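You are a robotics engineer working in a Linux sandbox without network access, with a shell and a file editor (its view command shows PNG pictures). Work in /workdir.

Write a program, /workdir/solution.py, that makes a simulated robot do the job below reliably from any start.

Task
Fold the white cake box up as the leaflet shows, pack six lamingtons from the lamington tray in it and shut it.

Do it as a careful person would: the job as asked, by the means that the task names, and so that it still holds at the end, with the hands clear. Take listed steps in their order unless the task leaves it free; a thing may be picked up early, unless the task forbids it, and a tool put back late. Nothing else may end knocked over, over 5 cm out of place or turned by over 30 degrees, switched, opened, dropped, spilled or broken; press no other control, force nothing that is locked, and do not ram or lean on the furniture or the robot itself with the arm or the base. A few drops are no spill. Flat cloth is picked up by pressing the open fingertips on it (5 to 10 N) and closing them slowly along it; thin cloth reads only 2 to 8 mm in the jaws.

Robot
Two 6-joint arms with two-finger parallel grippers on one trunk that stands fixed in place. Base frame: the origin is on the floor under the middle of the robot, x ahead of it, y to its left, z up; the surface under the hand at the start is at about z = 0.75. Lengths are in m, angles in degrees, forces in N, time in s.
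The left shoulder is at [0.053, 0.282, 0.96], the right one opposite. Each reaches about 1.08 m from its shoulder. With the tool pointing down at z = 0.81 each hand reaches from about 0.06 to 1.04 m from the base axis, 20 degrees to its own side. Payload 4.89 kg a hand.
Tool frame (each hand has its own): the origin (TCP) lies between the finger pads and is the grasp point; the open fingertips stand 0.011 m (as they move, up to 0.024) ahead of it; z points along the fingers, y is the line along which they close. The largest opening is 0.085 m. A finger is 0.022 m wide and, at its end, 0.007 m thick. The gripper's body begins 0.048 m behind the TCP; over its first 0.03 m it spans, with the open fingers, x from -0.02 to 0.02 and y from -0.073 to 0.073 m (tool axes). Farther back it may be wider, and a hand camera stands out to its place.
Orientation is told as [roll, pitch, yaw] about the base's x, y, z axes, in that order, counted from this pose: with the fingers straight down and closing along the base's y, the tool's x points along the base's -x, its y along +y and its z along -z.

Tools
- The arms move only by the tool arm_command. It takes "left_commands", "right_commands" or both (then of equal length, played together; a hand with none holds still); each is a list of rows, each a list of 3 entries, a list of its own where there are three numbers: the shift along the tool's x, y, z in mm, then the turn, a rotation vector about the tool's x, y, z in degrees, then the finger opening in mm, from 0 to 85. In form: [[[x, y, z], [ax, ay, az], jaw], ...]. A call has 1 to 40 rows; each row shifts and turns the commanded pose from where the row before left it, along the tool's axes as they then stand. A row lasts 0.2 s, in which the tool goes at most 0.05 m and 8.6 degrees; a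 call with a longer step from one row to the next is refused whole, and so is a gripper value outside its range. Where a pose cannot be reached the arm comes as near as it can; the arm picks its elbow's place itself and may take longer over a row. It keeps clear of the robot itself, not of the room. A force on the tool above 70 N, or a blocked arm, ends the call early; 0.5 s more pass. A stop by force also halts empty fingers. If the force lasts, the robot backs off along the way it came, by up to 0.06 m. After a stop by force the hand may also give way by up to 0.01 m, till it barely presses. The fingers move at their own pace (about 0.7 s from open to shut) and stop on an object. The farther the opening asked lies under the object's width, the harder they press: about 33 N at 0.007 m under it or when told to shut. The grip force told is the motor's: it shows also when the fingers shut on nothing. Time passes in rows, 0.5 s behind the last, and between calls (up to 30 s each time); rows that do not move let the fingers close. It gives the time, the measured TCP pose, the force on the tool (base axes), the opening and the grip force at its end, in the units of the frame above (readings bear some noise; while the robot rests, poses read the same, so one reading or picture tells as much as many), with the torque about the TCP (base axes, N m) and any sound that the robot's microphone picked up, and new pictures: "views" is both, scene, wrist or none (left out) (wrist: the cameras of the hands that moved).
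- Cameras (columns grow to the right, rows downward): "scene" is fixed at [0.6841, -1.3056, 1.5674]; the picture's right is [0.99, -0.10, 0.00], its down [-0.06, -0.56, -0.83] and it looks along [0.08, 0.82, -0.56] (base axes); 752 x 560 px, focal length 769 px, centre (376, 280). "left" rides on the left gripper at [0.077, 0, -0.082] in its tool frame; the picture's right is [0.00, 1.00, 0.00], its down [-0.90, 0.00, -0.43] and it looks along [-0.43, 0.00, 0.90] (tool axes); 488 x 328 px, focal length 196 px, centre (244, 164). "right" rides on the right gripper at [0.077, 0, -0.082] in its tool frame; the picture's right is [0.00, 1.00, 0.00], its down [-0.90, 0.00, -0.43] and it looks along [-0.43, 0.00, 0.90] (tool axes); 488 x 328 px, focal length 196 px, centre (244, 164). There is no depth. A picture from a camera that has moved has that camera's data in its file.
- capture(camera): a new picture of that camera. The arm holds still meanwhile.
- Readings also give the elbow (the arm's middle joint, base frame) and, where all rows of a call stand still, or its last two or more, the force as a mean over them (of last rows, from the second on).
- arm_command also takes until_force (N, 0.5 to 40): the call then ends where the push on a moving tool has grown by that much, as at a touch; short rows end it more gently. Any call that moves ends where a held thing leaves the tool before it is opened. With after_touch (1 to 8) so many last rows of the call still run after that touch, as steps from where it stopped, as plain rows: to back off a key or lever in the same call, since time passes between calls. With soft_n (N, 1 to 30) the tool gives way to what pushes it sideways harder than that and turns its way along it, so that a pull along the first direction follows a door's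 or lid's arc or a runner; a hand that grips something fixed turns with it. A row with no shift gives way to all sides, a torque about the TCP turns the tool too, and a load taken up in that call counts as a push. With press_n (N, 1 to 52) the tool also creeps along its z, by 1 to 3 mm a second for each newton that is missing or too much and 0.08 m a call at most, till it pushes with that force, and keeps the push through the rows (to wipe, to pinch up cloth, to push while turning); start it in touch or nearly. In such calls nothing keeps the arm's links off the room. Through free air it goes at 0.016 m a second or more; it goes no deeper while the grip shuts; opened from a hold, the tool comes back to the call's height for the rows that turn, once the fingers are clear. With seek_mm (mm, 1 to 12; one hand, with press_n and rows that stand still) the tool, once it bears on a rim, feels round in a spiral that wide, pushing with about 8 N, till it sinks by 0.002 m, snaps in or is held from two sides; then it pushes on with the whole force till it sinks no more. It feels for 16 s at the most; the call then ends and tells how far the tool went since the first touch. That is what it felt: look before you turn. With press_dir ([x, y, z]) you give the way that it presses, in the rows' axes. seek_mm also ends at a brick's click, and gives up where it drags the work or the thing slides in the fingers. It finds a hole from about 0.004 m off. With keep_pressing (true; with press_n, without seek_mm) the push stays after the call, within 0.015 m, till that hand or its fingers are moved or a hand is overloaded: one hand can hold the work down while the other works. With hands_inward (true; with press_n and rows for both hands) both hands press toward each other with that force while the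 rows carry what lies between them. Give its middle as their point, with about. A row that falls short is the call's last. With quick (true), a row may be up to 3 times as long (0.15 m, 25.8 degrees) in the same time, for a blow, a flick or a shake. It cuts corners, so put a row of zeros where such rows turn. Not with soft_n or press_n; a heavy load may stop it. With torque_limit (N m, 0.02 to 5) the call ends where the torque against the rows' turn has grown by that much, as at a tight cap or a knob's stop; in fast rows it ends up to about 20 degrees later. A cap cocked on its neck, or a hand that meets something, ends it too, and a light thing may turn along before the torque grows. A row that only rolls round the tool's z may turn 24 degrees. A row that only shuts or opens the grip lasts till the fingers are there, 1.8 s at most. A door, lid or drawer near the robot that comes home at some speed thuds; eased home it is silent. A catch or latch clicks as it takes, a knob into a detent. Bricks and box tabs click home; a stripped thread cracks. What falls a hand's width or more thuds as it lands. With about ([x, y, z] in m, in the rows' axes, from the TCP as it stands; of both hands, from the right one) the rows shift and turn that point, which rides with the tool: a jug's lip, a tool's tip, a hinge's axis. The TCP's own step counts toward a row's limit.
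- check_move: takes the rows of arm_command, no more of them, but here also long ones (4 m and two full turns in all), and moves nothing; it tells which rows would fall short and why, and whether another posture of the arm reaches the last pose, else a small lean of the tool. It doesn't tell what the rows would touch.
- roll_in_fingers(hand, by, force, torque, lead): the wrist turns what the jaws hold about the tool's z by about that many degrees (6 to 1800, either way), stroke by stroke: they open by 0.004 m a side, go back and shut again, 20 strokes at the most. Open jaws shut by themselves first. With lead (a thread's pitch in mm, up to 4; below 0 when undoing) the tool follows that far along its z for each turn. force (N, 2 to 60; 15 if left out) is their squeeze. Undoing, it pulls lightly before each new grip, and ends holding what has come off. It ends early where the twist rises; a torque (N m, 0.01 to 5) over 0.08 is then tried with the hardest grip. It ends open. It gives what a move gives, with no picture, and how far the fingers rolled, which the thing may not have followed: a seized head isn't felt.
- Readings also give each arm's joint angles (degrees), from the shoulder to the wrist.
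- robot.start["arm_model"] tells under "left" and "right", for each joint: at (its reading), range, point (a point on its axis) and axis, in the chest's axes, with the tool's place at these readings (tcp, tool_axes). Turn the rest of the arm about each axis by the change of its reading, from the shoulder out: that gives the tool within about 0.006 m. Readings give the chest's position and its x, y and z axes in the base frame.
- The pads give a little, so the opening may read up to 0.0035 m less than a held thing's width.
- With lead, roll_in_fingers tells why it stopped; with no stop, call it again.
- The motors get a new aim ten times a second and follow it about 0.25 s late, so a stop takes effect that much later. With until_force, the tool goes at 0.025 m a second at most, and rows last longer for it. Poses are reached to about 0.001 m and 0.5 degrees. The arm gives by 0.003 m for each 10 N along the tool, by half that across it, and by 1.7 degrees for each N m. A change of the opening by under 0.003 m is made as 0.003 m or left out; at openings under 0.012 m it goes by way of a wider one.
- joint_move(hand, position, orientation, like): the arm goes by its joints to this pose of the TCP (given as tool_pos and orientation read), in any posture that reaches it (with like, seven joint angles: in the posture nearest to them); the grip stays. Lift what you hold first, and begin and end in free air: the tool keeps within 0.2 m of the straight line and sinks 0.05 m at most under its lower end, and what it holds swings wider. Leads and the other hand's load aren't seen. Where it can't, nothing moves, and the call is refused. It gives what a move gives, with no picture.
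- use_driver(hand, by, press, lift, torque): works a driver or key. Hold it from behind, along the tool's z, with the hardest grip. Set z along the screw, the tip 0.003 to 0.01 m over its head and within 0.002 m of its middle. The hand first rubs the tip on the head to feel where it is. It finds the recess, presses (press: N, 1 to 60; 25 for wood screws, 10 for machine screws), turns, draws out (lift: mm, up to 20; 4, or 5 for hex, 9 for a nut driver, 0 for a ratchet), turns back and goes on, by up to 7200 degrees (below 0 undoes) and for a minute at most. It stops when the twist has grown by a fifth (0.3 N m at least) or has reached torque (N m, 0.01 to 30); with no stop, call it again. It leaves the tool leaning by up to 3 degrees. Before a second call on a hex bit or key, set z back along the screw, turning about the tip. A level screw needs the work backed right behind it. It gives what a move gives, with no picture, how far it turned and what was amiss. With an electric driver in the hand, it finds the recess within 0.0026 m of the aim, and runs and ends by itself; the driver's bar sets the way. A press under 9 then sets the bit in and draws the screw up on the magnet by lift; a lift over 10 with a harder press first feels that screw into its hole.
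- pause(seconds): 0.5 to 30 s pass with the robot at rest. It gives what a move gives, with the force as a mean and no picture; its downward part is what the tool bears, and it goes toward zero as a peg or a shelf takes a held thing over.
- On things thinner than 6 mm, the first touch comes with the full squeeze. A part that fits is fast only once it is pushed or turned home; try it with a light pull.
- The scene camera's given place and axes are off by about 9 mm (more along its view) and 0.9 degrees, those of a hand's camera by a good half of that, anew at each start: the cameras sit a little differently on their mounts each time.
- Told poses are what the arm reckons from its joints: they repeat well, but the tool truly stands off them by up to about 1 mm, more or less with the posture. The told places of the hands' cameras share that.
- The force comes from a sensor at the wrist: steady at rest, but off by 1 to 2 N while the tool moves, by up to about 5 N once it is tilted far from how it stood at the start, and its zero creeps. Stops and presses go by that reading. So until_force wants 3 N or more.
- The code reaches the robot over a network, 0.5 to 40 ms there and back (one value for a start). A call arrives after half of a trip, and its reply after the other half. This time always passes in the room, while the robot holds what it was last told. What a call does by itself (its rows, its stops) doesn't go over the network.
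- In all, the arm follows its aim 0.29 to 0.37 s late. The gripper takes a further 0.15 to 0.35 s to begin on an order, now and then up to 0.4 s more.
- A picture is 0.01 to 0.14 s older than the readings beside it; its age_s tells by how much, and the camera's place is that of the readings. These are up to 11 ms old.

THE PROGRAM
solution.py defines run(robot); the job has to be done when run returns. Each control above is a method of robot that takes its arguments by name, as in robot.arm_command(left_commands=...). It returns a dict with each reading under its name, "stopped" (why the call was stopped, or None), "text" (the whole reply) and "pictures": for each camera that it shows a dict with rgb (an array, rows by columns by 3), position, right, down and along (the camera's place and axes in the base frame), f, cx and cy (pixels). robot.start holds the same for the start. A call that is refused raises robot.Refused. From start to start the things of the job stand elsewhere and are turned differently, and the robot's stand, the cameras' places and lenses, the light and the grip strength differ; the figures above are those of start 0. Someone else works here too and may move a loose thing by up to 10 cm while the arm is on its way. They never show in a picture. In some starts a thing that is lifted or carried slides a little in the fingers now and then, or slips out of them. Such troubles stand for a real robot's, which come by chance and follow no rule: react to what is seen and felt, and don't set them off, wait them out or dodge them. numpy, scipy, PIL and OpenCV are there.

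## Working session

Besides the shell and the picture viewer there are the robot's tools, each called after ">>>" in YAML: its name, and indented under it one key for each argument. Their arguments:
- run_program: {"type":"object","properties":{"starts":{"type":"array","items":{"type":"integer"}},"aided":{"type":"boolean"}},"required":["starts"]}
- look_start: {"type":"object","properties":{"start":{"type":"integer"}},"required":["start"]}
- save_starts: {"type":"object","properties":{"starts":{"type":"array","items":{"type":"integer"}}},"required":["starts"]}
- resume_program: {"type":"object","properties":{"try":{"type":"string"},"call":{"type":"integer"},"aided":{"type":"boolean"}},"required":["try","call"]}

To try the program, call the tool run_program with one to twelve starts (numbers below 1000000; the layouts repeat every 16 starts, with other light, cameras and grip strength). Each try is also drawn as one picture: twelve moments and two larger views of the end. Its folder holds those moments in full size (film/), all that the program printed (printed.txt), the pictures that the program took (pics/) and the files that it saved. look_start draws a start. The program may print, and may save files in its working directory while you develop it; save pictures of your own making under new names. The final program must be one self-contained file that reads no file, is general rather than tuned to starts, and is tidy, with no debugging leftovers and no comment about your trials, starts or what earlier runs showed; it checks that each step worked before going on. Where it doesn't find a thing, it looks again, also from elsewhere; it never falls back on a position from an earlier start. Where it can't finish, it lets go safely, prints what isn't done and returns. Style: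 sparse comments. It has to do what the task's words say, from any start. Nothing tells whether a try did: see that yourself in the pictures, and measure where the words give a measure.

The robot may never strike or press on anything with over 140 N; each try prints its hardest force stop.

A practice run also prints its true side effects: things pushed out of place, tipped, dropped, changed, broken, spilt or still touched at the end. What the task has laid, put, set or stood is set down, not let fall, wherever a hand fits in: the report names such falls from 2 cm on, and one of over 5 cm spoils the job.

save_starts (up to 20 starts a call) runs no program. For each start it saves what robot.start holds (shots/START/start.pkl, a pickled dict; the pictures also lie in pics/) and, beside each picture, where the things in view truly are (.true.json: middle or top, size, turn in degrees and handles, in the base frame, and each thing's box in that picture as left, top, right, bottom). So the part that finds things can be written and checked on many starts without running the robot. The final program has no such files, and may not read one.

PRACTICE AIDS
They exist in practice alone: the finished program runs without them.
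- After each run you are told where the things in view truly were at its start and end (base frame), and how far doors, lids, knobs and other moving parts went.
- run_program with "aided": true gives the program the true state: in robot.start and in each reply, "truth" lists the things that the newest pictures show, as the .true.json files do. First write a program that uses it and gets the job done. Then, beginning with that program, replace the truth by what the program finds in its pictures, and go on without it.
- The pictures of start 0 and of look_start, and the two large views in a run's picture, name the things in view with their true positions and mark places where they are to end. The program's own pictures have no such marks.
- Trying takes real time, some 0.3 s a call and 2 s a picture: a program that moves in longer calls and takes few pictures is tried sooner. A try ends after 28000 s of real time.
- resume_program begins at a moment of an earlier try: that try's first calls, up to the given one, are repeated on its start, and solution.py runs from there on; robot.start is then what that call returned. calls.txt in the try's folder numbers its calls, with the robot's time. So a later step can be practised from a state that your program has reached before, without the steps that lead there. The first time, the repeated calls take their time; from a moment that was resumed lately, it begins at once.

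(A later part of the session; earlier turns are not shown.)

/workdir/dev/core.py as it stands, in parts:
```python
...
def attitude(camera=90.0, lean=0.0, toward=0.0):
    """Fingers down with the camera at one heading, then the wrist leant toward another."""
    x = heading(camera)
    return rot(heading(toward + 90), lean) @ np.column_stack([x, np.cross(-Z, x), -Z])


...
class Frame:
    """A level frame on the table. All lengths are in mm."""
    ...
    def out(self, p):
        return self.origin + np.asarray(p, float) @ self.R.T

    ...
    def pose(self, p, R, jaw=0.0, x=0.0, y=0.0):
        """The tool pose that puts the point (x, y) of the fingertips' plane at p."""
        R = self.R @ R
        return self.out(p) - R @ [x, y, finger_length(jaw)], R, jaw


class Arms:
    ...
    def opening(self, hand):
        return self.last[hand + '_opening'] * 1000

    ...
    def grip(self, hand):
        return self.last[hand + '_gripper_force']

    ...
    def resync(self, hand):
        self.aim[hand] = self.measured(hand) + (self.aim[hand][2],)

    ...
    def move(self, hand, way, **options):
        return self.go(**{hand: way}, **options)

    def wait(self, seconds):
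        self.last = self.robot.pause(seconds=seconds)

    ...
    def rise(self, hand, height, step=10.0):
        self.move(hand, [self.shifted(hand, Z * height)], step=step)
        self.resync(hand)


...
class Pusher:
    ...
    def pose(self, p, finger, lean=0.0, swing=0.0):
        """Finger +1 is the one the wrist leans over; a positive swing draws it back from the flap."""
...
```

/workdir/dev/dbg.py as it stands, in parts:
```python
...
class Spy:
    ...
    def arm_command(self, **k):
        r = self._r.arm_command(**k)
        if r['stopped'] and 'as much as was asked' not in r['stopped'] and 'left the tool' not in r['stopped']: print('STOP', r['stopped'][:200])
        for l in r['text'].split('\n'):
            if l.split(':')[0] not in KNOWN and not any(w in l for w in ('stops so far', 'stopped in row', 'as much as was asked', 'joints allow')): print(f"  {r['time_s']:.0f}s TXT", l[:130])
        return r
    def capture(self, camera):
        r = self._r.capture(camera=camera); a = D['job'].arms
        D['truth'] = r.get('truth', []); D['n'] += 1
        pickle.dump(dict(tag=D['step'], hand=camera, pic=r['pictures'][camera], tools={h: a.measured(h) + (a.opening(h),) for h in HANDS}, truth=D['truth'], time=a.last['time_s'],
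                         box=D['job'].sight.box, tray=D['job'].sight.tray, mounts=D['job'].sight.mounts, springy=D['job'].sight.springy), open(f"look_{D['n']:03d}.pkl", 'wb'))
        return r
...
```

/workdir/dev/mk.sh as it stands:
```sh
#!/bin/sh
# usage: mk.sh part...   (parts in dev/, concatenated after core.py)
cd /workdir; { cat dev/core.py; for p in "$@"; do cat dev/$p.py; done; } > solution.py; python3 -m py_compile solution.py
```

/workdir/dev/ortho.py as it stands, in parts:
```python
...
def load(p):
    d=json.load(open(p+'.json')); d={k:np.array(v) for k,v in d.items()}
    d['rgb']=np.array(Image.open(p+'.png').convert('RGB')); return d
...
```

```bash
cd /workdir; python3 - <<'EOF'
import pickle
for n in (44,45,48,49,53,57,61,65,68,72,74):
    d=pickle.load(open(f'runs/043_start5/look_{n:03d}.pkl','rb'))
    print(n,d['time'],d['tools']['left'][0].round(1))
    for t in d['truth']:
        if 'lamington'==t['name']: print('   ',{k:v for k,v in t.items() if k not in('box',)})
EOF
grep -n "34" dev/job_aided.py | head; grep -h "grip" runs/042_start*/printed.txt runs/032*/printed.txt | head -30
```

```text
44 512.8 [690.8 182.1 971.4]
    {'name': 'lamington', 'centre': [0.722, 0.209, 0.769], 'size': [0.04, 0.04, 0.03], 'yaw': 131.0, 'tilt': 0, 'foot_top_z': [0.754, 0.784]}
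    {'name': 'lamington', 'centre': [0.783, 0.255, 0.769], 'size': [0.04, 0.04, 0.03], 'yaw': 122.0, 'tilt': 0, 'foot_top_z': [0.754, 0.784]}
    {'name': 'lamington', 'centre': [0.707, 0.102, 0.769], 'size': [0.04, 0.04, 0.03], 'yaw': 133.0, 'tilt': 0, 'foot_top_z': [0.754, 0.784]}
    {'name': 'lamington', 'centre': [0.829, 0.194, 0.769], 'size': [0.04, 0.04, 0.03], 'yaw': 130.0, 'tilt': 0, 'foot_top_z': [0.754, 0.784]}
    {'name': 'lamington', 'centre': [0.662, 0.163, 0.769], 'size': [0.04, 0.04, 0.03], 'yaw': 124.0, 'tilt': 0, 'foot_top_z': [0.754, 0.784]}
    {'name': 'lamington', 'centre': [0.768, 0.148, 0.769], 'size': [0.04, 0.04, 0.03], 'yaw': 125.0, 'tilt': 0, 'foot_top_z': [0.754, 0.784]}
45 516.2 [707.1 101.8 838.5]
    {'name': 'lamington', 'centre': [0.722, 0.209, 0.769], 'size': [0.04, 0.04, 0.03], 'yaw': 131.0, 'tilt': 0, 'foot_top_z': [0.754, 0.784]}
    {'name': 'lamington', 'centre': [0.783, 0.255, 0.769], 'size': [0.04, 0.04, 0.03], 'yaw': 122.0, 'tilt': 0, 'foot_top_z': [0.754, 0.784]}
    {'name': 'lamington', 'centre': [0.707, 0.102, 0.769], 'size': [0.04, 0.04, 0.03], 'yaw': 133.0, 'tilt': 0, 'foot_top_z': [0.754, 0.784]}
    {'name': 'lamington', 'centre': [0.829, 0.194, 0.769], 'size': [0.04, 0.04, 0.03], 'yaw': 130.0, 'tilt': 0, 'foot_top_z': [0.754, 0.784]}
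    {'name': 'lamington', 'centre': [0.662, 0.163, 0.769], 'size': [0.04, 0.04, 0.03], 'yaw': 124.0, 'tilt': 0, 'foot_top_z': [0.754, 0.784]}
    {'name': 'lamington', 'centre': [0.768, 0.148, 0.769], 'size': [0.04, 0.04, 0.03], 'yaw': 125.0, 'tilt': 0, 'foot_top_z': [0.754, 0.784]}
48 539.0 [692.  177.4 970.9]
    {'name': 'lamington', 'centre': [0.766, -0.119, 0.768], 'size': [0.04, 0.04, 0.03], 'yaw': 90.0, 'tilt': 0, 'foot_top_z': [0.753, 0.783]}
    {'name': 'lamington', 'centre': [0.783, 0.255, 0.769], 'size': [0.04, 0.04, 0.03], 'yaw': 122.0, 'tilt': 0, 'foot_top_z': [0.754, 0.784]}
    {'name': 'lamington', 'centre': [0.829, 0.194, 0.769], 'size': [0.04, 0.04, 0.03], 'yaw': 130.0, 'tilt': 0, 'foot_top_z': [0.754, 0.784]}
    {'name': 'lamington', 'centre': [0.662, 0.163, 0.769], 'size': [0.04, 0.04, 0.03], 'yaw': 124.0, 'tilt': 0, 'foot_top_z': [0.754, 0.784]}
    {'name': 'lamington', 'centre': [0.768, 0.148, 0.769], 'size': [0.04, 0.04, 0.03], 'yaw': 125.0, 'tilt': 0, 'foot_top_z': [0.754, 0.784]}
    {'name': 'lamington', 'centre': [0.722, 0.209, 0.769], 'size': [0.04, 0.04, 0.03], 'yaw': 131.0, 'tilt': 0, 'foot_top_z': [0.754, 0.784]}
49 543.3 [768.1 148.8 839.7]
    {'name': 'lamington', 'centre': [0.766, -0.119, 0.768], 'size': [0.04, 0.04, 0.03], 'yaw': 90.0, 'tilt': 0, 'foot_top_z': [0.753, 0.783]}
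    {'name': 'lamington', 'centre': [0.783, 0.255, 0.769], 'size': [0.04, 0.04, 0.03], 'yaw': 122.0, 'tilt': 0, 'foot_top_z': [0.754, 0.784]}
    {'name': 'lamington', 'centre': [0.829, 0.194, 0.769], 'size': [0.04, 0.04, 0.03], 'yaw': 130.0, 'tilt': 0, 'foot_top_z': [0.754, 0.784]}
    {'name': 'lamington', 'centre': [0.662, 0.163, 0.769], 'size': [0.04, 0.04, 0.03], 'yaw': 124.0, 'tilt': 0, 'foot_top_z': [0.754, 0.784]}
    {'name': 'lamington', 'centre': [0.768, 0.148, 0.769], 'size': [0.04, 0.04, 0.03], 'yaw': 125.0, 'tilt': 0, 'foot_top_z': [0.754, 0.784]}
    {'name': 'lamington', 'centre': [0.722, 0.209, 0.769], 'size': [0.04, 0.04, 0.03], 'yaw': 131.0, 'tilt': 0, 'foot_top_z': [0.754, 0.784]}
53 572.3 [661.8 165.1 838.9]
    {'name': 'lamington', 'centre': [0.766, -0.119, 0.768], 'size': [0.04, 0.04, 0.03], 'yaw': 90.0, 'tilt': 0, 'foot_top_z': [0.753, 0.783]}
    {'name': 'lamington', 'centre': [0.709, -0.118, 0.768], 'size': [0.04, 0.04, 0.03], 'yaw': 90.0, 'tilt': 0, 'foot_top_z': [0.753, 0.783]}
    {'name': 'lamington', 'centre': [0.829, 0.194, 0.769], 'size': [0.04, 0.04, 0.03], 'yaw': 130.0, 'tilt': 0, 'foot_top_z': [0.754, 0.784]}
    {'name': 'lamington', 'centre': [0.662, 0.163, 0.769], 'size': [0.04, 0.04, 0.03], 'yaw': 124.0, 'tilt': 0, 'foot_top_z': [0.754, 0.784]}
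    {'name': 'lamington', 'centre': [0.783, 0.255, 0.769], 'size': [0.04, 0.04, 0.03], 'yaw': 122.0, 'tilt': 0, 'foot_top_z': [0.754, 0.784]}
    {'name': 'lamington', 'centre': [0.722, 0.209, 0.769], 'size': [0.04, 0.04, 0.03], 'yaw': 131.0, 'tilt': 0, 'foot_top_z': [0.754, 0.784]}
57 603.1 [827.8 194.2 839.9]
    {'name': 'lamington', 'centre': [0.766, -0.119, 0.768], 'size': [0.04, 0.04, 0.03], 'yaw': 90.0, 'tilt': 0, 'foot_top_z': [0.753, 0.783]}
    {'name': 'lamington', 'centre': [0.709, -0.118, 0.768], 'size': [0.04, 0.04, 0.03], 'yaw': 90.0, 'tilt': 0, 'foot_top_z': [0.753, 0.783]}
    {'name': 'lamington', 'centre': [0.652, -0.118, 0.768], 'size': [0.04, 0.04, 0.03], 'yaw': 90.0, 'tilt': 0, 'foot_top_z': [0.753, 0.783]}
    {'name': 'lamington', 'centre': [0.829, 0.194, 0.769], 'size': [0.04, 0.04, 0.03], 'yaw': 130.0, 'tilt': 0, 'foot_top_z': [0.754, 0.784]}
    {'name': 'lamington', 'centre': [0.783, 0.255, 0.769], 'size': [0.04, 0.04, 0.03], 'yaw': 122.0, 'tilt': 0, 'foot_top_z': [0.754, 0.784]}
    {'name': 'lamington', 'centre': [0.722, 0.209, 0.769], 'size': [0.04, 0.04, 0.03], 'yaw': 131.0, 'tilt': 0, 'foot_top_z': [0.754, 0.784]}
61 627.8 [830.  194.6 839.4]
    {'name': 'lamington', 'centre': [0.766, -0.119, 0.768], 'size': [0.04, 0.04, 0.03], 'yaw': 90.0, 'tilt': 0, 'foot_top_z': [0.753, 0.783]}
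    {'name': 'lamington', 'centre': [0.709, -0.118, 0.768], 'size': [0.04, 0.04, 0.03], 'yaw': 90.0, 'tilt': 0, 'foot_top_z': [0.753, 0.783]}
    {'name': 'lamington', 'centre': [0.652, -0.118, 0.768], 'size': [0.04, 0.04, 0.03], 'yaw': 90.0, 'tilt': 0, 'foot_top_z': [0.753, 0.783]}
    {'name': 'lamington', 'centre': [0.83, 0.195, 0.769], 'size': [0.04, 0.04, 0.03], 'yaw': 130.0, 'tilt': 0, 'foot_top_z': [0.754, 0.784]}
    {'name': 'lamington', 'centre': [0.783, 0.255, 0.769], 'size': [0.04, 0.04, 0.03], 'yaw': 122.0, 'tilt': 0, 'foot_top_z': [0.754, 0.784]}
    {'name': 'lamington', 'centre': [0.722, 0.209, 0.769], 'size': [0.04, 0.04, 0.03], 'yaw': 131.0, 'tilt': 0, 'foot_top_z': [0.754, 0.784]}
65 658.0 [722.7 207.5 840. ]
    {'name': 'lamington', 'centre': [0.766, -0.119, 0.768], 'size': [0.04, 0.04, 0.03], 'yaw': 90.0, 'tilt': 0, 'foot_top_z': [0.753, 0.783]}
    {'name': 'lamington', 'centre': [0.709, -0.118, 0.768], 'size': [0.04, 0.04, 0.03], 'yaw': 90.0, 'tilt': 0, 'foot_top_z': [0.753, 0.783]}
    {'name': 'lamington', 'centre': [0.652, -0.118, 0.768], 'size': [0.04, 0.04, 0.03], 'yaw': 90.0, 'tilt': 0, 'foot_top_z': [0.753, 0.783]}
    {'name': 'lamington', 'centre': [0.765, -0.066, 0.768], 'size': [0.04, 0.04, 0.03], 'yaw': 90.0, 'tilt': 0, 'foot_top_z': [0.753, 0.783]}
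    {'name': 'lamington', 'centre': [0.783, 0.255, 0.769], 'size': [0.04, 0.04, 0.03], 'yaw': 122.0, 'tilt': 0, 'foot_top_z': [0.754, 0.784]}
    {'name': 'lamington', 'centre': [0.722, 0.209, 0.769], 'size': [0.04, 0.04, 0.03], 'yaw': 131.0, 'tilt': 0, 'foot_top_z': [0.754, 0.784]}
68 687.0 [720.3 207.3 839.8]
    {'name': 'lamington', 'centre': [0.766, -0.119, 0.768], 'size': [0.04, 0.04, 0.03], 'yaw': 90.0, 'tilt': 0, 'foot_top_z': [0.753, 0.783]}
    {'name': 'lamington', 'centre': [0.709, -0.118, 0.768], 'size': [0.04, 0.04, 0.03], 'yaw': 90.0, 'tilt': 0, 'foot_top_z': [0.753, 0.783]}
    {'name': 'lamington', 'centre': [0.652, -0.118, 0.768], 'size': [0.04, 0.04, 0.03], 'yaw': 90.0, 'tilt': 0, 'foot_top_z': [0.753, 0.783]}
    {'name': 'lamington', 'centre': [0.765, -0.066, 0.768], 'size': [0.04, 0.04, 0.03], 'yaw': 90.0, 'tilt': 0, 'foot_top_z': [0.753, 0.783]}
    {'name': 'lamington', 'centre': [0.723, 0.21, 0.769], 'size': [0.04, 0.04, 0.03], 'yaw': 133.0, 'tilt': 0, 'foot_top_z': [0.754, 0.784]}
    {'name': 'lamington', 'centre': [0.783, 0.255, 0.769], 'size': [0.04, 0.04, 0.03], 'yaw': 122.0, 'tilt': 0, 'foot_top_z': [0.754, 0.784]}
72 714.9 [782.7 254.2 840.3]
    {'name': 'lamington', 'centre': [0.766, -0.119, 0.768], 'size': [0.04, 0.04, 0.03], 'yaw': 90.0, 'tilt': 0, 'foot_top_z': [0.753, 0.783]}
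    {'name': 'lamington', 'centre': [0.709, -0.118, 0.768], 'size': [0.04, 0.04, 0.03], 'yaw': 90.0, 'tilt': 0, 'foot_top_z': [0.753, 0.783]}
    {'name': 'lamington', 'centre': [0.652, -0.118, 0.768], 'size': [0.04, 0.04, 0.03], 'yaw': 90.0, 'tilt': 0, 'foot_top_z': [0.753, 0.783]}
    {'name': 'lamington', 'centre': [0.765, -0.066, 0.768], 'size': [0.04, 0.04, 0.03], 'yaw': 90.0, 'tilt': 0, 'foot_top_z': [0.753, 0.783]}
    {'name': 'lamington', 'centre': [0.709, -0.067, 0.768], 'size': [0.04, 0.04, 0.03], 'yaw': 91.0, 'tilt': 0, 'foot_top_z': [0.753, 0.783]}
    {'name': 'lamington', 'centre': [0.783, 0.255, 0.769], 'size': [0.04, 0.04, 0.03], 'yaw': 122.0, 'tilt': 0, 'foot_top_z': [0.754, 0.784]}
74 733.5 [707.8 -76.8 950.7]
    {'name': 'lamington', 'centre': [0.766, -0.119, 0.768], 'size': [0.04, 0.04, 0.03], 'yaw': 90.0, 'tilt': 0, 'foot_top_z': [0.753, 0.783]}
    {'name': 'lamington', 'centre': [0.709, -0.118, 0.768], 'size': [0.04, 0.04, 0.03], 'yaw': 90.0, 'tilt': 0, 'foot_top_z': [0.753, 0.783]}
    {'name': 'lamington', 'centre': [0.652, -0.118, 0.768], 'size': [0.04, 0.04, 0.03], 'yaw': 90.0, 'tilt': 0, 'foot_top_z': [0.753, 0.783]}
    {'name': 'lamington', 'centre': [0.765, -0.066, 0.768], 'size': [0.04, 0.04, 0.03], 'yaw': 90.0, 'tilt': 0, 'foot_top_z': [0.753, 0.783]}
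    {'name': 'lamington', 'centre': [0.709, -0.067, 0.768], 'size': [0.04, 0.04, 0.03], 'yaw': 91.0, 'tilt': 0, 'foot_top_z': [0.753, 0.783]}
    {'name': 'lamington', 'centre': [0.652, -0.068, 0.768], 'size': [0.04, 0.04, 0.03], 'yaw': 90.0, 'tilt': 0, 'foot_top_z': [0.753, 0.783]}
305:            a.move('left', [a.shifted('left', 0, 34)] * 3)
307:            way = self.over('left', self.box.pose([u, v, 17], attitude(0), 34), 82)
grip 35.6 3.9
grip 35.6 3.8
grip 34.1 3.0
grip 35.2 3.6
grip 34.1 0.0
grip 35.6 3.5
```

```bash
cd /workdir; cat > dev/xg.py <<'EOF'
def run(robot):
    a = Arms(robot)
    def show(tag): print(tag, a.last['time_s'], f"j{a.opening('left'):.1f} g{a.grip('left')}", (a.last['stopped'] or '')[:18], end=' | ')
    def send(j, n):
        a.last = robot.arm_command(left_commands=[[[0,0,0],[0,0,0],j]]*n); show(f'send {j}x{n}')
    def waits(n=2):
        for _ in range(n): a.wait(0.5); show('w')
        print()
    robot.capture(camera='left')
    send(34, 3); waits(3)
    robot.capture(camera='left')
    send(60, 2); print()
    for j in (46, 43, 40, 37, 34):
        send(j, 2); waits(1)
    waits()
    robot.capture(camera='left')
    send(60, 2); print()
    send(34, 3); waits()
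    send(60, 2); print()
    send(44, 2); send(34, 2); waits()
    send(60, 2); print()
    send(44, 2); send(34, 2); waits()
    send(60, 2); print()
    send(34, 3); waits()
    send(60, 2); print()
    send(34, 3); waits()
    robot.capture(camera='left')
EOF
dev/mk.sh xg
```

```text
(no output)
```

>>> resume_program:
  try: "043_start5"
  call: 281

```text
start 5: the program ran to its end; ended at 599 s after 43 calls; force stops 0; side effects: lamington2 broken; cb tray was pushed out of place; lamington2 is still touched; picture: runs/045_start5/film.png
truly, at the start (base frame, m): white cake box middle [0.721, -0.334, 0.751], turned 176.0 degrees; lamington middle [0.72, 0.104, 0.769], turned 132.0 degrees; white cake box inside top [0.721, -0.336, 0.753], turned 176.0 degrees; lamington middle [0.78, 0.15, 0.769], turned 123.0 degrees; lamington middle [0.706, -0.003, 0.769], turned 134.0 degrees; lamington middle [0.826, 0.09, 0.769], turned 131.0 degrees; lamington middle [0.66, 0.057, 0.769], turned 125.0 degrees; lamington middle [0.766, 0.044, 0.769], turned 126.0 degrees; white cake box right side middle [0.598, -0.326, 0.751], turned to 0.0 degrees (shut 90.0, open 0.0); white cake box right front ear middle [0.604, -0.226, 0.751], turned to -0.0 degrees (shut 90.0, open 0.0); white cake box right back ear middle [0.591, -0.426, 0.751], turned to 0.0 degrees (shut 90.0, open 0.0); lamington tray middle [0.743, 0.074, 0.756], turned 128.0 degrees; white cake box front wall middle [0.728, -0.233, 0.751], turned to -0.0 degrees (shut 90.0, open 0.0); white cake box wall top middle [0.73, -0.202, 0.751], turned to -0.0 degrees (shut 90.0, open 0.0); white cake box back wall middle [0.715, -0.436, 0.751], turned to -0.0 degrees (shut 90.0,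 open 0.0); white cake box inner wall middle [0.732, -0.171, 0.751], turned to -0.0 degrees (shut 90.0, open 0.0)
truly, at the end (base frame, m): white cake box middle [0.709, -0.085, 0.751], turned -180.0 degrees; lamington middle [0.766, -0.119, 0.768], turned 90.0 degrees; white cake box inside top [0.709, -0.086, 0.753], turned -180.0 degrees; lamington middle [0.769, 0.148, 0.769], turned 122.0 degrees; lamington middle [0.829, 0.194, 0.769], turned 130.0 degrees; lamington middle [0.662, 0.163, 0.769], turned 124.0 degrees; lamington middle [0.783, 0.255, 0.769], turned 122.0 degrees; lamington middle [0.722, 0.209, 0.769], turned 131.0 degrees; lamington tray middle [0.745, 0.179, 0.756], turned 127.0 degrees; white cake box lid flap middle [0.709, -0.335, 0.859], turned to 59.4 degrees (shut 90.0, open 0.0); white cake box front wall middle [0.709, -0.01, 0.779], turned to 89.5 degrees (shut 90.0, open 0.0); white cake box wall top middle [0.709, -0.014, 0.807], turned to 85.0 degrees (shut 90.0, open 0.0); white cake box inner wall middle [0.709, -0.018, 0.78], turned to 94.2 degrees (shut 90.0, open 0.0); white cake box right lid wing middle [0.619, -0.265, 0.826], turned to 94.7 degrees (shut 90.0, open 0.0); white cake box lid middle [0.709, -0.27, 0.806], turned to -0.9 degrees (shut 90.0, open 0.0); white cake box right front ear middle [0.642, -0.014, 0.779], turned to 89.6 degrees (shut 90.0, open 0.0)
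truly, parts that move: white cake box right side turns from 90 (shut) to 0 (open) degrees: 0 at the start, 0 to 0 on the way, 0 at the end; white cake box right front ear turns from 90 (shut) to 0 (open) degrees: -0 at the start, -0 to 89.6 on the way, 89.6 at the end; white cake box right back ear turns from 90 (shut) to 0 (open) degrees: 0 at the start, 0 to 0 on the way, 0 at the end; white cake box front wall turns from 90 (shut) to 0 (open) degrees: -0 at the start, -0 to 89.5 on the way, 89.5 at the end; white cake box wall top turns from 90 (shut) to 0 (open) degrees: -0 at the start, -0 to 85 on the way, 85 at the end; white cake box back wall turns from 90 (shut) to 0 (open) degrees: -0 at the start, -0 to -0 on the way, -0 at the end; white cake box inner wall turns from 90 (shut) to 0 (open) degrees: -0 at the start, -0 to 94.2 on the way, 94.2 at the end; white cake box lid flap turns from 90 (shut) to 0 (open) degrees: 59.4 at the start, 59.4 to 59.4 on the way, 59.4 at the end
send 34x3 548.6 j37.2 g9.7 stopped in row 3 ( | w 549.6 j35.3 g2.9  | w 550.7 j35.3 g3.3  | w 551.7 j35.3 g3.6  | 
send 60x2 553.2 j60.1 g0.0  | 
send 46x2 554.7 j46.0 g0.1  | w 555.8 j46.0 g0.2  | 
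send 43x2 556.8 j42.8 g0.1  | w 557.9 j42.8 g0.1  | 
send 40x2 559.6 j39.9 g0.1  | w 560.6 j39.9 g0.1  | 
send 37x2 562.4 j37.6 g1.1  | w 563.4 j37.6 g1.7  | 
send 34x2 565.2 j35.3 g0.6 stopped in row 2 ( | w 566.3 j34.9 g1.2  | 
w 567.3 j34.9 g0.8  | w 568.4 j34.9 g1.1  | 
send 60x2 569.9 j60.1 g0.0  | 
send 34x3 571.6 j34.4 g1.0  | w 572.6 j34.4 g1.6  | w 573.6 j34.4 g1.4  | 
send 60x2 575.1 j60.5 g0.1  | 
send 44x2 576.6 j44.3 g0.0  | send 34x2 578.5 j35.3 g1.0 stopped in row 2 ( | w 579.6 j34.9 g0.6  | w 580.6 j34.9 g1.2  | 
send 60x2 582.3 j59.6 g0.0  | 
send 44x2 584.0 j43.7 g0.0  | send 34x2 585.4 j34.4 g1.1  | w 586.5 j34.4 g1.5  | w 587.5 j34.4 g0.5  | 
send 60x2 589.2 j60.1 g0.1  | 
send 34x3 591.4 j34.9 g1.6 stopped in row 3 ( | w 592.5 j34.9 g0.8  | w 593.5 j34.9 g1.0  | 
send 60x2 595.0 j60.9 g0.1  | 
send 34x3 596.7 j34.0 g1.1  | w 597.7 j34.0 g1.5  | w 598.8 j34.0 g1.5  |
```

```bash
cd /workdir; cat > dev/xg.py <<'EOF'
import time
def run(robot):
    a = Arms(robot)
    r = robot.check_move(left_commands=[[[0,0,0],[0,0,0],60]]); print(list(r)[:30], r['text'][:300])
    def trace(j, n=45, dt=0.02):
        r = robot.arm_command(left_commands=[[[0,0,0.02],[0,0,0],j]])
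        t0 = r['time_s']; out = [f"{r['left_opening']*1000:.1f}/{r['left_gripper_force']}"]
        print('to', j, t0, r['stopped'])
        for _ in range(n):
            time.sleep(dt)
            r = robot.capture(camera='right')
            if 'left_opening' not in r: print(list(r)); return
            out.append(f"{r['left_opening']*1000:.1f}/{r['left_gripper_force']}")
        print(' '.join(out), r['time_s'])
    trace(44, 12)
    trace(34, 40)
EOF
dev/mk.sh xg
```

```text
(no output)
```

>>> resume_program:
  try: "043_start5"
  call: 281

```text
start 5: the program ran to its end; ended at 549 s after 5 calls; force stops 0; side effects: cb tray was pushed out of place; lamington2 is still touched; picture: runs/046_start5/film.png
truly, at the start (base frame, m): white cake box middle [0.721, -0.334, 0.751], turned 176.0 degrees; lamington middle [0.72, 0.104, 0.769], turned 132.0 degrees; white cake box inside top [0.721, -0.336, 0.753], turned 176.0 degrees; lamington middle [0.78, 0.15, 0.769], turned 123.0 degrees; lamington middle [0.706, -0.003, 0.769], turned 134.0 degrees; lamington middle [0.826, 0.09, 0.769], turned 131.0 degrees; lamington middle [0.66, 0.057, 0.769], turned 125.0 degrees; lamington middle [0.766, 0.044, 0.769], turned 126.0 degrees; white cake box right side middle [0.598, -0.326, 0.751], turned to 0.0 degrees (shut 90.0, open 0.0); white cake box right front ear middle [0.604, -0.226, 0.751], turned to -0.0 degrees (shut 90.0, open 0.0); white cake box right back ear middle [0.591, -0.426, 0.751], turned to 0.0 degrees (shut 90.0, open 0.0); lamington tray middle [0.743, 0.074, 0.756], turned 128.0 degrees; white cake box front wall middle [0.728, -0.233, 0.751], turned to -0.0 degrees (shut 90.0, open 0.0); white cake box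 wall top middle [0.73, -0.202, 0.751], turned to -0.0 degrees (shut 90.0, open 0.0); white cake box back wall middle [0.715, -0.436, 0.751], turned to -0.0 degrees (shut 90.0, open 0.0); white cake box inner wall middle [0.732, -0.171, 0.751], turned to -0.0 degrees (shut 90.0, open 0.0)
truly, at the end (base frame, m): white cake box middle [0.709, -0.085, 0.751], turned -180.0 degrees; lamington middle [0.766, -0.119, 0.768], turned 90.0 degrees; white cake box inside top [0.709, -0.086, 0.753], turned -180.0 degrees; lamington middle [0.769, 0.148, 0.769], turned 123.0 degrees; lamington middle [0.829, 0.194, 0.769], turned 130.0 degrees; lamington middle [0.662, 0.163, 0.769], turned 124.0 degrees; lamington middle [0.783, 0.255, 0.769], turned 122.0 degrees; lamington middle [0.722, 0.209, 0.769], turned 131.0 degrees; lamington tray middle [0.745, 0.179, 0.756], turned 127.0 degrees; white cake box lid flap middle [0.709, -0.335, 0.859], turned to 59.4 degrees (shut 90.0, open 0.0); white cake box front wall middle [0.709, -0.01, 0.779], turned to 89.5 degrees (shut 90.0, open 0.0); white cake box wall top middle [0.709, -0.014, 0.807], turned to 85.0 degrees (shut 90.0, open 0.0); white cake box inner wall middle [0.709, -0.018, 0.78], turned to 94.2 degrees (shut 90.0, open 0.0); white cake box right lid wing middle [0.619, -0.265, 0.826], turned to 94.7 degrees (shut 90.0, open 0.0); white cake box lid middle [0.709, -0.27, 0.806], turned to -0.9 degrees (shut 90.0, open 0.0); white cake box right front ear middle [0.642, -0.014, 0.779], turned to 89.6 degrees (shut 90.0, open 0.0)
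truly, parts that move: white cake box right side turns from 90 (shut) to 0 (open) degrees: 0 at the start, 0 to 0 on the way, 0 at the end; white cake box right front ear turns from 90 (shut) to 0 (open) degrees: -0 at the start, -0 to 89.6 on the way, 89.6 at the end; white cake box right back ear turns from 90 (shut) to 0 (open) degrees: 0 at the start, 0 to 0 on the way, 0 at the end; white cake box front wall turns from 90 (shut) to 0 (open) degrees: -0 at the start, -0 to 89.5 on the way, 89.5 at the end; white cake box wall top turns from 90 (shut) to 0 (open) degrees: -0 at the start, -0 to 85 on the way, 85 at the end; white cake box back wall turns from 90 (shut) to 0 (open) degrees: -0 at the start, -0 to -0 on the way, -0 at the end; white cake box inner wall turns from 90 (shut) to 0 (open) degrees: -0 at the start, -0 to 94.2 on the way, 94.2 at the end; white cake box lid flap turns from 90 (shut) to 0 (open) degrees: 59.4 at the start, 59.4 to 59.4 on the way, 59.4 at the end
['stopped', 'text', 'every row is in reach', 'pictures'] every row is in reach
to 44 547.8 None
['stopped', 'text', 'taken', 'pictures']
to 34 549.1 None
['stopped', 'text', 'taken', 'pictures']
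```

```bash
cd /workdir; cat > dev/xg.py <<'EOF'
def run(robot):
    a = Arms(robot)
    def rd(): return f"{a.opening('left'):.1f}/{a.grip('left')}" + ('!' if a.last['stopped'] else '')
    def send(j, n):
        a.last = robot.arm_command(left_commands=[[[0,0,0],[0,0,0],j]]*n); return rd()
    cakes = [(768.5,148.5,125),(829,194,130),(662,163,124),(783,255,122),(722,209,131)]
    plans = [(60,34),(60,36),(60,36),(50,36),(60,37)]
    for k,((x,y,yaw),(j0,j1)) in enumerate(zip(cakes, plans)):
        g = Frame(x,y,754,yaw)
        if k:
            a.resync('left'); a.aim['left'] = a.aim['left'][:2] + (60,)
            a.rise('left', 60, 20)
            a.move('left', [g.pose([0,0,70], attitude(0), j0)])
            a.move('left', [g.pose([0,0,14], attitude(0), j0)], step=10.)
        print('cake', k, j0, j1, end=': ')
        for _ in range(7):
            o = send(j1, 3); a.wait(0.5); o += '>' + rd()
            send(j0, 1)
            print(o, end='  ')
        print()
EOF
dev/mk.sh xg
```

```text
(no output)
```

>>> resume_program:
  try: "043_start5"
  call: 281

```text
start 5: the program ran to its end; ended at 712 s after 117 calls; force stops 0; side effects: cb tray was pushed out of place; picture: runs/047_start5/film.png
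truly, at the start (base frame, m): white cake box middle [0.721, -0.334, 0.751], turned 176.0 degrees; lamington middle [0.72, 0.104, 0.769], turned 132.0 degrees; white cake box inside top [0.721, -0.336, 0.753], turned 176.0 degrees; lamington middle [0.78, 0.15, 0.769], turned 123.0 degrees; lamington middle [0.706, -0.003, 0.769], turned 134.0 degrees; lamington middle [0.826, 0.09, 0.769], turned 131.0 degrees; lamington middle [0.66, 0.057, 0.769], turned 125.0 degrees; lamington middle [0.766, 0.044, 0.769], turned 126.0 degrees; white cake box right side middle [0.598, -0.326, 0.751], turned to 0.0 degrees (shut 90.0, open 0.0); white cake box right front ear middle [0.604, -0.226, 0.751], turned to -0.0 degrees (shut 90.0, open 0.0); white cake box right back ear middle [0.591, -0.426, 0.751], turned to 0.0 degrees (shut 90.0, open 0.0); lamington tray middle [0.743, 0.074, 0.756], turned 128.0 degrees; white cake box front wall middle [0.728, -0.233, 0.751], turned to -0.0 degrees (shut 90.0, open 0.0); white cake box wall top middle [0.73, -0.202, 0.751], turned to -0.0 degrees (shut 90.0, open 0.0); white cake box back wall middle [0.715, -0.436, 0.751], turned to -0.0 degrees (shut 90.0, open 0.0); white cake box inner wall middle [0.732, -0.171, 0.751], turned to -0.0 degrees (shut 90.0, open 0.0)
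truly, at the end (base frame, m): white cake box middle [0.709, -0.085, 0.751], turned -180.0 degrees; lamington middle [0.766, -0.119, 0.768], turned 90.0 degrees; white cake box inside top [0.709, -0.086, 0.753], turned -180.0 degrees; lamington middle [0.769, 0.148, 0.769], turned 122.0 degrees; lamington middle [0.829, 0.194, 0.769], turned 130.0 degrees; lamington middle [0.662, 0.163, 0.769], turned 124.0 degrees; lamington middle [0.784, 0.255, 0.769], turned 122.0 degrees; lamington middle [0.723, 0.209, 0.769], turned 131.0 degrees; lamington tray middle [0.745, 0.179, 0.756], turned 127.0 degrees; white cake box lid flap middle [0.709, -0.335, 0.859], turned to 59.4 degrees (shut 90.0, open 0.0); white cake box right lid wing middle [0.619, -0.265, 0.826], turned to 94.7 degrees (shut 90.0, open 0.0); white cake box lid middle [0.709, -0.27, 0.806], turned to -0.9 degrees (shut 90.0, open 0.0); white cake box left lid wing middle [0.8, -0.264, 0.826], turned to 94.5 degrees (shut 90.0, open 0.0); white cake box front wall middle [0.709, -0.01, 0.779], turned to 89.5 degrees (shut 90.0, open 0.0); white cake box wall top middle [0.709, -0.014, 0.807], turned to 85.0 degrees (shut 90.0, open 0.0); white cake box inner wall middle [0.709, -0.018, 0.78], turned to 94.2 degrees (shut 90.0, open 0.0)
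truly, parts that move: white cake box right side turns from 90 (shut) to 0 (open) degrees: 0 at the start, 0 to 0 on the way, 0 at the end; white cake box right front ear turns from 90 (shut) to 0 (open) degrees: -0 at the start, -0 to 89.6 on the way, 89.6 at the end; white cake box right back ear turns from 90 (shut) to 0 (open) degrees: 0 at the start, 0 to 0 on the way, 0 at the end; white cake box front wall turns from 90 (shut) to 0 (open) degrees: -0 at the start, -0 to 89.5 on the way, 89.5 at the end; white cake box wall top turns from 90 (shut) to 0 (open) degrees: -0 at the start, -0 to 85 on the way, 85 at the end; white cake box back wall turns from 90 (shut) to 0 (open) degrees: -0 at the start, -0 to 26.5 on the way, 26.5 at the end; white cake box inner wall turns from 90 (shut) to 0 (open) degrees: -0 at the start, -0 to 94.2 on the way, 94.2 at the end; white cake box lid flap turns from 90 (shut) to 0 (open) degrees: 59.4 at the start, 59.4 to 59.4 on the way, 59.4 at the end
cake 0 60 34: 37.6/10.2!>35.3/3.4  35.3/3.7>35.3/3.6  35.7/3.7>35.7/3.9  35.7/3.0>35.7/3.0  43.7/1.3!>35.3/3.7  35.3/3.2>35.3/3.6  35.3/3.4>35.3/2.7  
cake 1 60 36: 36.7/1.7>36.7/2.0  35.7/2.8>35.7/3.3  36.3/2.3>36.3/1.8  36.7/1.3>36.7/1.8  36.7/2.4>36.7/2.1  36.3/2.8>36.3/2.3  36.7/2.2>36.7/1.9  
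cake 2 60 36: 36.3/1.9>36.3/2.7  35.9/2.7>35.9/2.9  36.7/1.8>36.7/2.1  35.9/2.5>35.9/2.4  36.7/1.9>36.7/2.1  36.3/2.1>36.3/2.8  38.9/0.0!>36.7/1.6  
cake 3 50 36: 35.9/3.2>35.9/2.7  36.7/2.0>36.7/1.8  35.9/2.4>35.9/3.5  36.3/2.4>36.3/2.4  35.9/2.5>35.9/2.7  36.7/2.4>36.7/2.0  36.3/2.1>36.3/2.6  
cake 4 60 37: 36.3/2.4>36.3/2.0  37.2/0.0!>37.6/0.8  38.0/0.9>38.0/0.8  37.2/0.8>37.2/1.6  37.6/0.8>37.6/1.3  38.0/1.0>38.0/1.0  37.2/0.8>37.2/1.1
```

```bash
cd /workdir; sed -i 's/plans = .*/plans = [(44,36),(46,35.5),(48,35.5),(54,35.5),(60,35.5)]/; s/range(7)/range(10)/' dev/xg.py; dev/mk.sh xg; python3 - <<'EOF'
import json,glob,collections
c=collections.Counter()
for f in glob.glob('/workdir/shots/*/pics/*scene*.true.json')+glob.glob('/workdir/shots/*/*scene*.true.json'):
    d=json.load(open(f))
    d=d if isinstance(d,list) else d.get('things',d)
    for t in d:
        if t['name'] in('lamington','lamington tray','white cake box'): c[t['name'],tuple(t['size'])]+=1
print(c)
EOF
```

```text
Counter({('lamington', (0.04, 0.04, 0.03)): 96, ('white cake box', (0.193, 0.148, 0.003)): 16, ('lamington tray', (0.19, 0.27, 0.012)): 8})
```

>>> resume_program:
  try: "043_start5"
  call: 281

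```text
start 5: the program ran to its end; ended at 771 s after 162 calls; force stops 0; side effects: cb tray was pushed out of place; picture: runs/048_start5/film.png
truly, at the start (base frame, m): white cake box middle [0.721, -0.334, 0.751], turned 176.0 degrees; lamington middle [0.72, 0.104, 0.769], turned 132.0 degrees; white cake box inside top [0.721, -0.336, 0.753], turned 176.0 degrees; lamington middle [0.78, 0.15, 0.769], turned 123.0 degrees; lamington middle [0.706, -0.003, 0.769], turned 134.0 degrees; lamington middle [0.826, 0.09, 0.769], turned 131.0 degrees; lamington middle [0.66, 0.057, 0.769], turned 125.0 degrees; lamington middle [0.766, 0.044, 0.769], turned 126.0 degrees; white cake box right side middle [0.598, -0.326, 0.751], turned to 0.0 degrees (shut 90.0, open 0.0); white cake box right front ear middle [0.604, -0.226, 0.751], turned to -0.0 degrees (shut 90.0, open 0.0); white cake box right back ear middle [0.591, -0.426, 0.751], turned to 0.0 degrees (shut 90.0, open 0.0); lamington tray middle [0.743, 0.074, 0.756], turned 128.0 degrees; white cake box front wall middle [0.728, -0.233, 0.751], turned to -0.0 degrees (shut 90.0, open 0.0); white cake box wall top middle [0.73, -0.202, 0.751], turned to -0.0 degrees (shut 90.0, open 0.0); white cake box back wall middle [0.715, -0.436, 0.751], turned to -0.0 degrees (shut 90.0, open 0.0); white cake box inner wall middle [0.732, -0.171, 0.751], turned to -0.0 degrees (shut 90.0, open 0.0)
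truly, at the end (base frame, m): white cake box middle [0.709, -0.085, 0.751], turned -180.0 degrees; lamington middle [0.766, -0.119, 0.768], turned 90.0 degrees; white cake box inside top [0.709, -0.086, 0.753], turned -180.0 degrees; lamington middle [0.769, 0.148, 0.769], turned 122.0 degrees; lamington middle [0.83, 0.193, 0.769], turned 130.0 degrees; lamington middle [0.661, 0.163, 0.769], turned 124.0 degrees; lamington middle [0.784, 0.255, 0.769], turned 122.0 degrees; lamington middle [0.723, 0.209, 0.769], turned 131.0 degrees; lamington tray middle [0.745, 0.178, 0.756], turned 127.0 degrees; white cake box lid flap middle [0.709, -0.335, 0.859], turned to 59.4 degrees (shut 90.0, open 0.0); white cake box right lid wing middle [0.619, -0.265, 0.826], turned to 94.7 degrees (shut 90.0, open 0.0); white cake box lid middle [0.709, -0.27, 0.806], turned to -0.9 degrees (shut 90.0, open 0.0); white cake box left lid wing middle [0.8, -0.264, 0.826], turned to 94.5 degrees (shut 90.0, open 0.0); white cake box front wall middle [0.709, -0.01, 0.779], turned to 89.5 degrees (shut 90.0, open 0.0); white cake box wall top middle [0.709, -0.014, 0.807], turned to 85.0 degrees (shut 90.0, open 0.0); white cake box inner wall middle [0.709, -0.018, 0.78], turned to 94.2 degrees (shut 90.0, open 0.0)
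truly, parts that move: white cake box right side turns from 90 (shut) to 0 (open) degrees: 0 at the start, 0 to 0 on the way, 0 at the end; white cake box right front ear turns from 90 (shut) to 0 (open) degrees: -0 at the start, -0 to 89.6 on the way, 89.6 at the end; white cake box right back ear turns from 90 (shut) to 0 (open) degrees: 0 at the start, 0 to 0 on the way, 0 at the end; white cake box front wall turns from 90 (shut) to 0 (open) degrees: -0 at the start, -0 to 89.5 on the way, 89.5 at the end; white cake box wall top turns from 90 (shut) to 0 (open) degrees: -0 at the start, -0 to 85 on the way, 85 at the end; white cake box back wall turns from 90 (shut) to 0 (open) degrees: -0 at the start, -0 to 26.5 on the way, 26.5 at the end; white cake box inner wall turns from 90 (shut) to 0 (open) degrees: -0 at the start, -0 to 94.2 on the way, 94.2 at the end; white cake box lid flap turns from 90 (shut) to 0 (open) degrees: 59.4 at the start, 59.4 to 59.4 on the way, 59.4 at the end
cake 0 44 36: 36.7/1.2!>36.3/1.0  36.3/0.6>36.3/1.2  35.3/1.0>35.3/1.8  45.6/0.8!>36.3/0.8  35.3/2.4>35.3/1.7  36.3/0.8>36.3/1.1  35.3/1.6>35.3/0.9  36.7/2.7!>36.3/1.3  36.3/0.8!>36.3/1.4  35.3/1.7>35.3/1.6  
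cake 1 46 35.5: 35.3/3.1>35.3/3.5  35.7/3.0>35.7/3.1  36.3/2.5>36.3/2.2  36.3/2.4>36.3/2.4  36.3/3.0>36.3/2.6  35.7/2.8>35.7/2.9  36.3/1.9>36.3/2.6  35.9/2.6>35.9/2.8  35.9/3.1>35.7/3.2  36.3/2.6>36.3/1.8  
cake 2 48 35.5: 36.3/2.1>36.3/2.7  35.9/2.5>35.9/2.9  36.3/2.4>36.3/2.6  36.3/2.4>36.3/2.6  35.9/2.5>35.9/2.5  35.9/3.1>35.9/2.9  30.4/14.2!>36.3/0.8  35.7/1.5>35.7/1.2  35.9/1.2>35.9/1.1  34.9/2.2>34.9/1.4  
cake 3 54 35.5: 36.3/2.0>36.3/2.1  35.9/2.7>35.9/2.3  35.7/3.1>35.7/3.1  36.3/2.2>36.3/2.1  36.3/3.1>36.3/3.3  35.3/3.8>35.3/3.7  35.7/2.8>35.7/2.9  36.3/2.6>36.3/2.1  36.3/2.8>36.3/3.0  35.9/2.4>35.9/2.5  
cake 4 60 35.5: 36.3/1.7!>36.3/1.6  36.3/2.3>36.3/2.4  36.3/3.1>36.3/2.4  35.9/3.1>35.9/2.8  36.3/2.6>36.3/2.5  36.3/2.5>36.3/2.6  35.9/2.4>35.9/2.0  35.7/3.0>35.7/2.4  36.3/2.6>36.3/2.7  36.3/2.3>36.3/2.7
```

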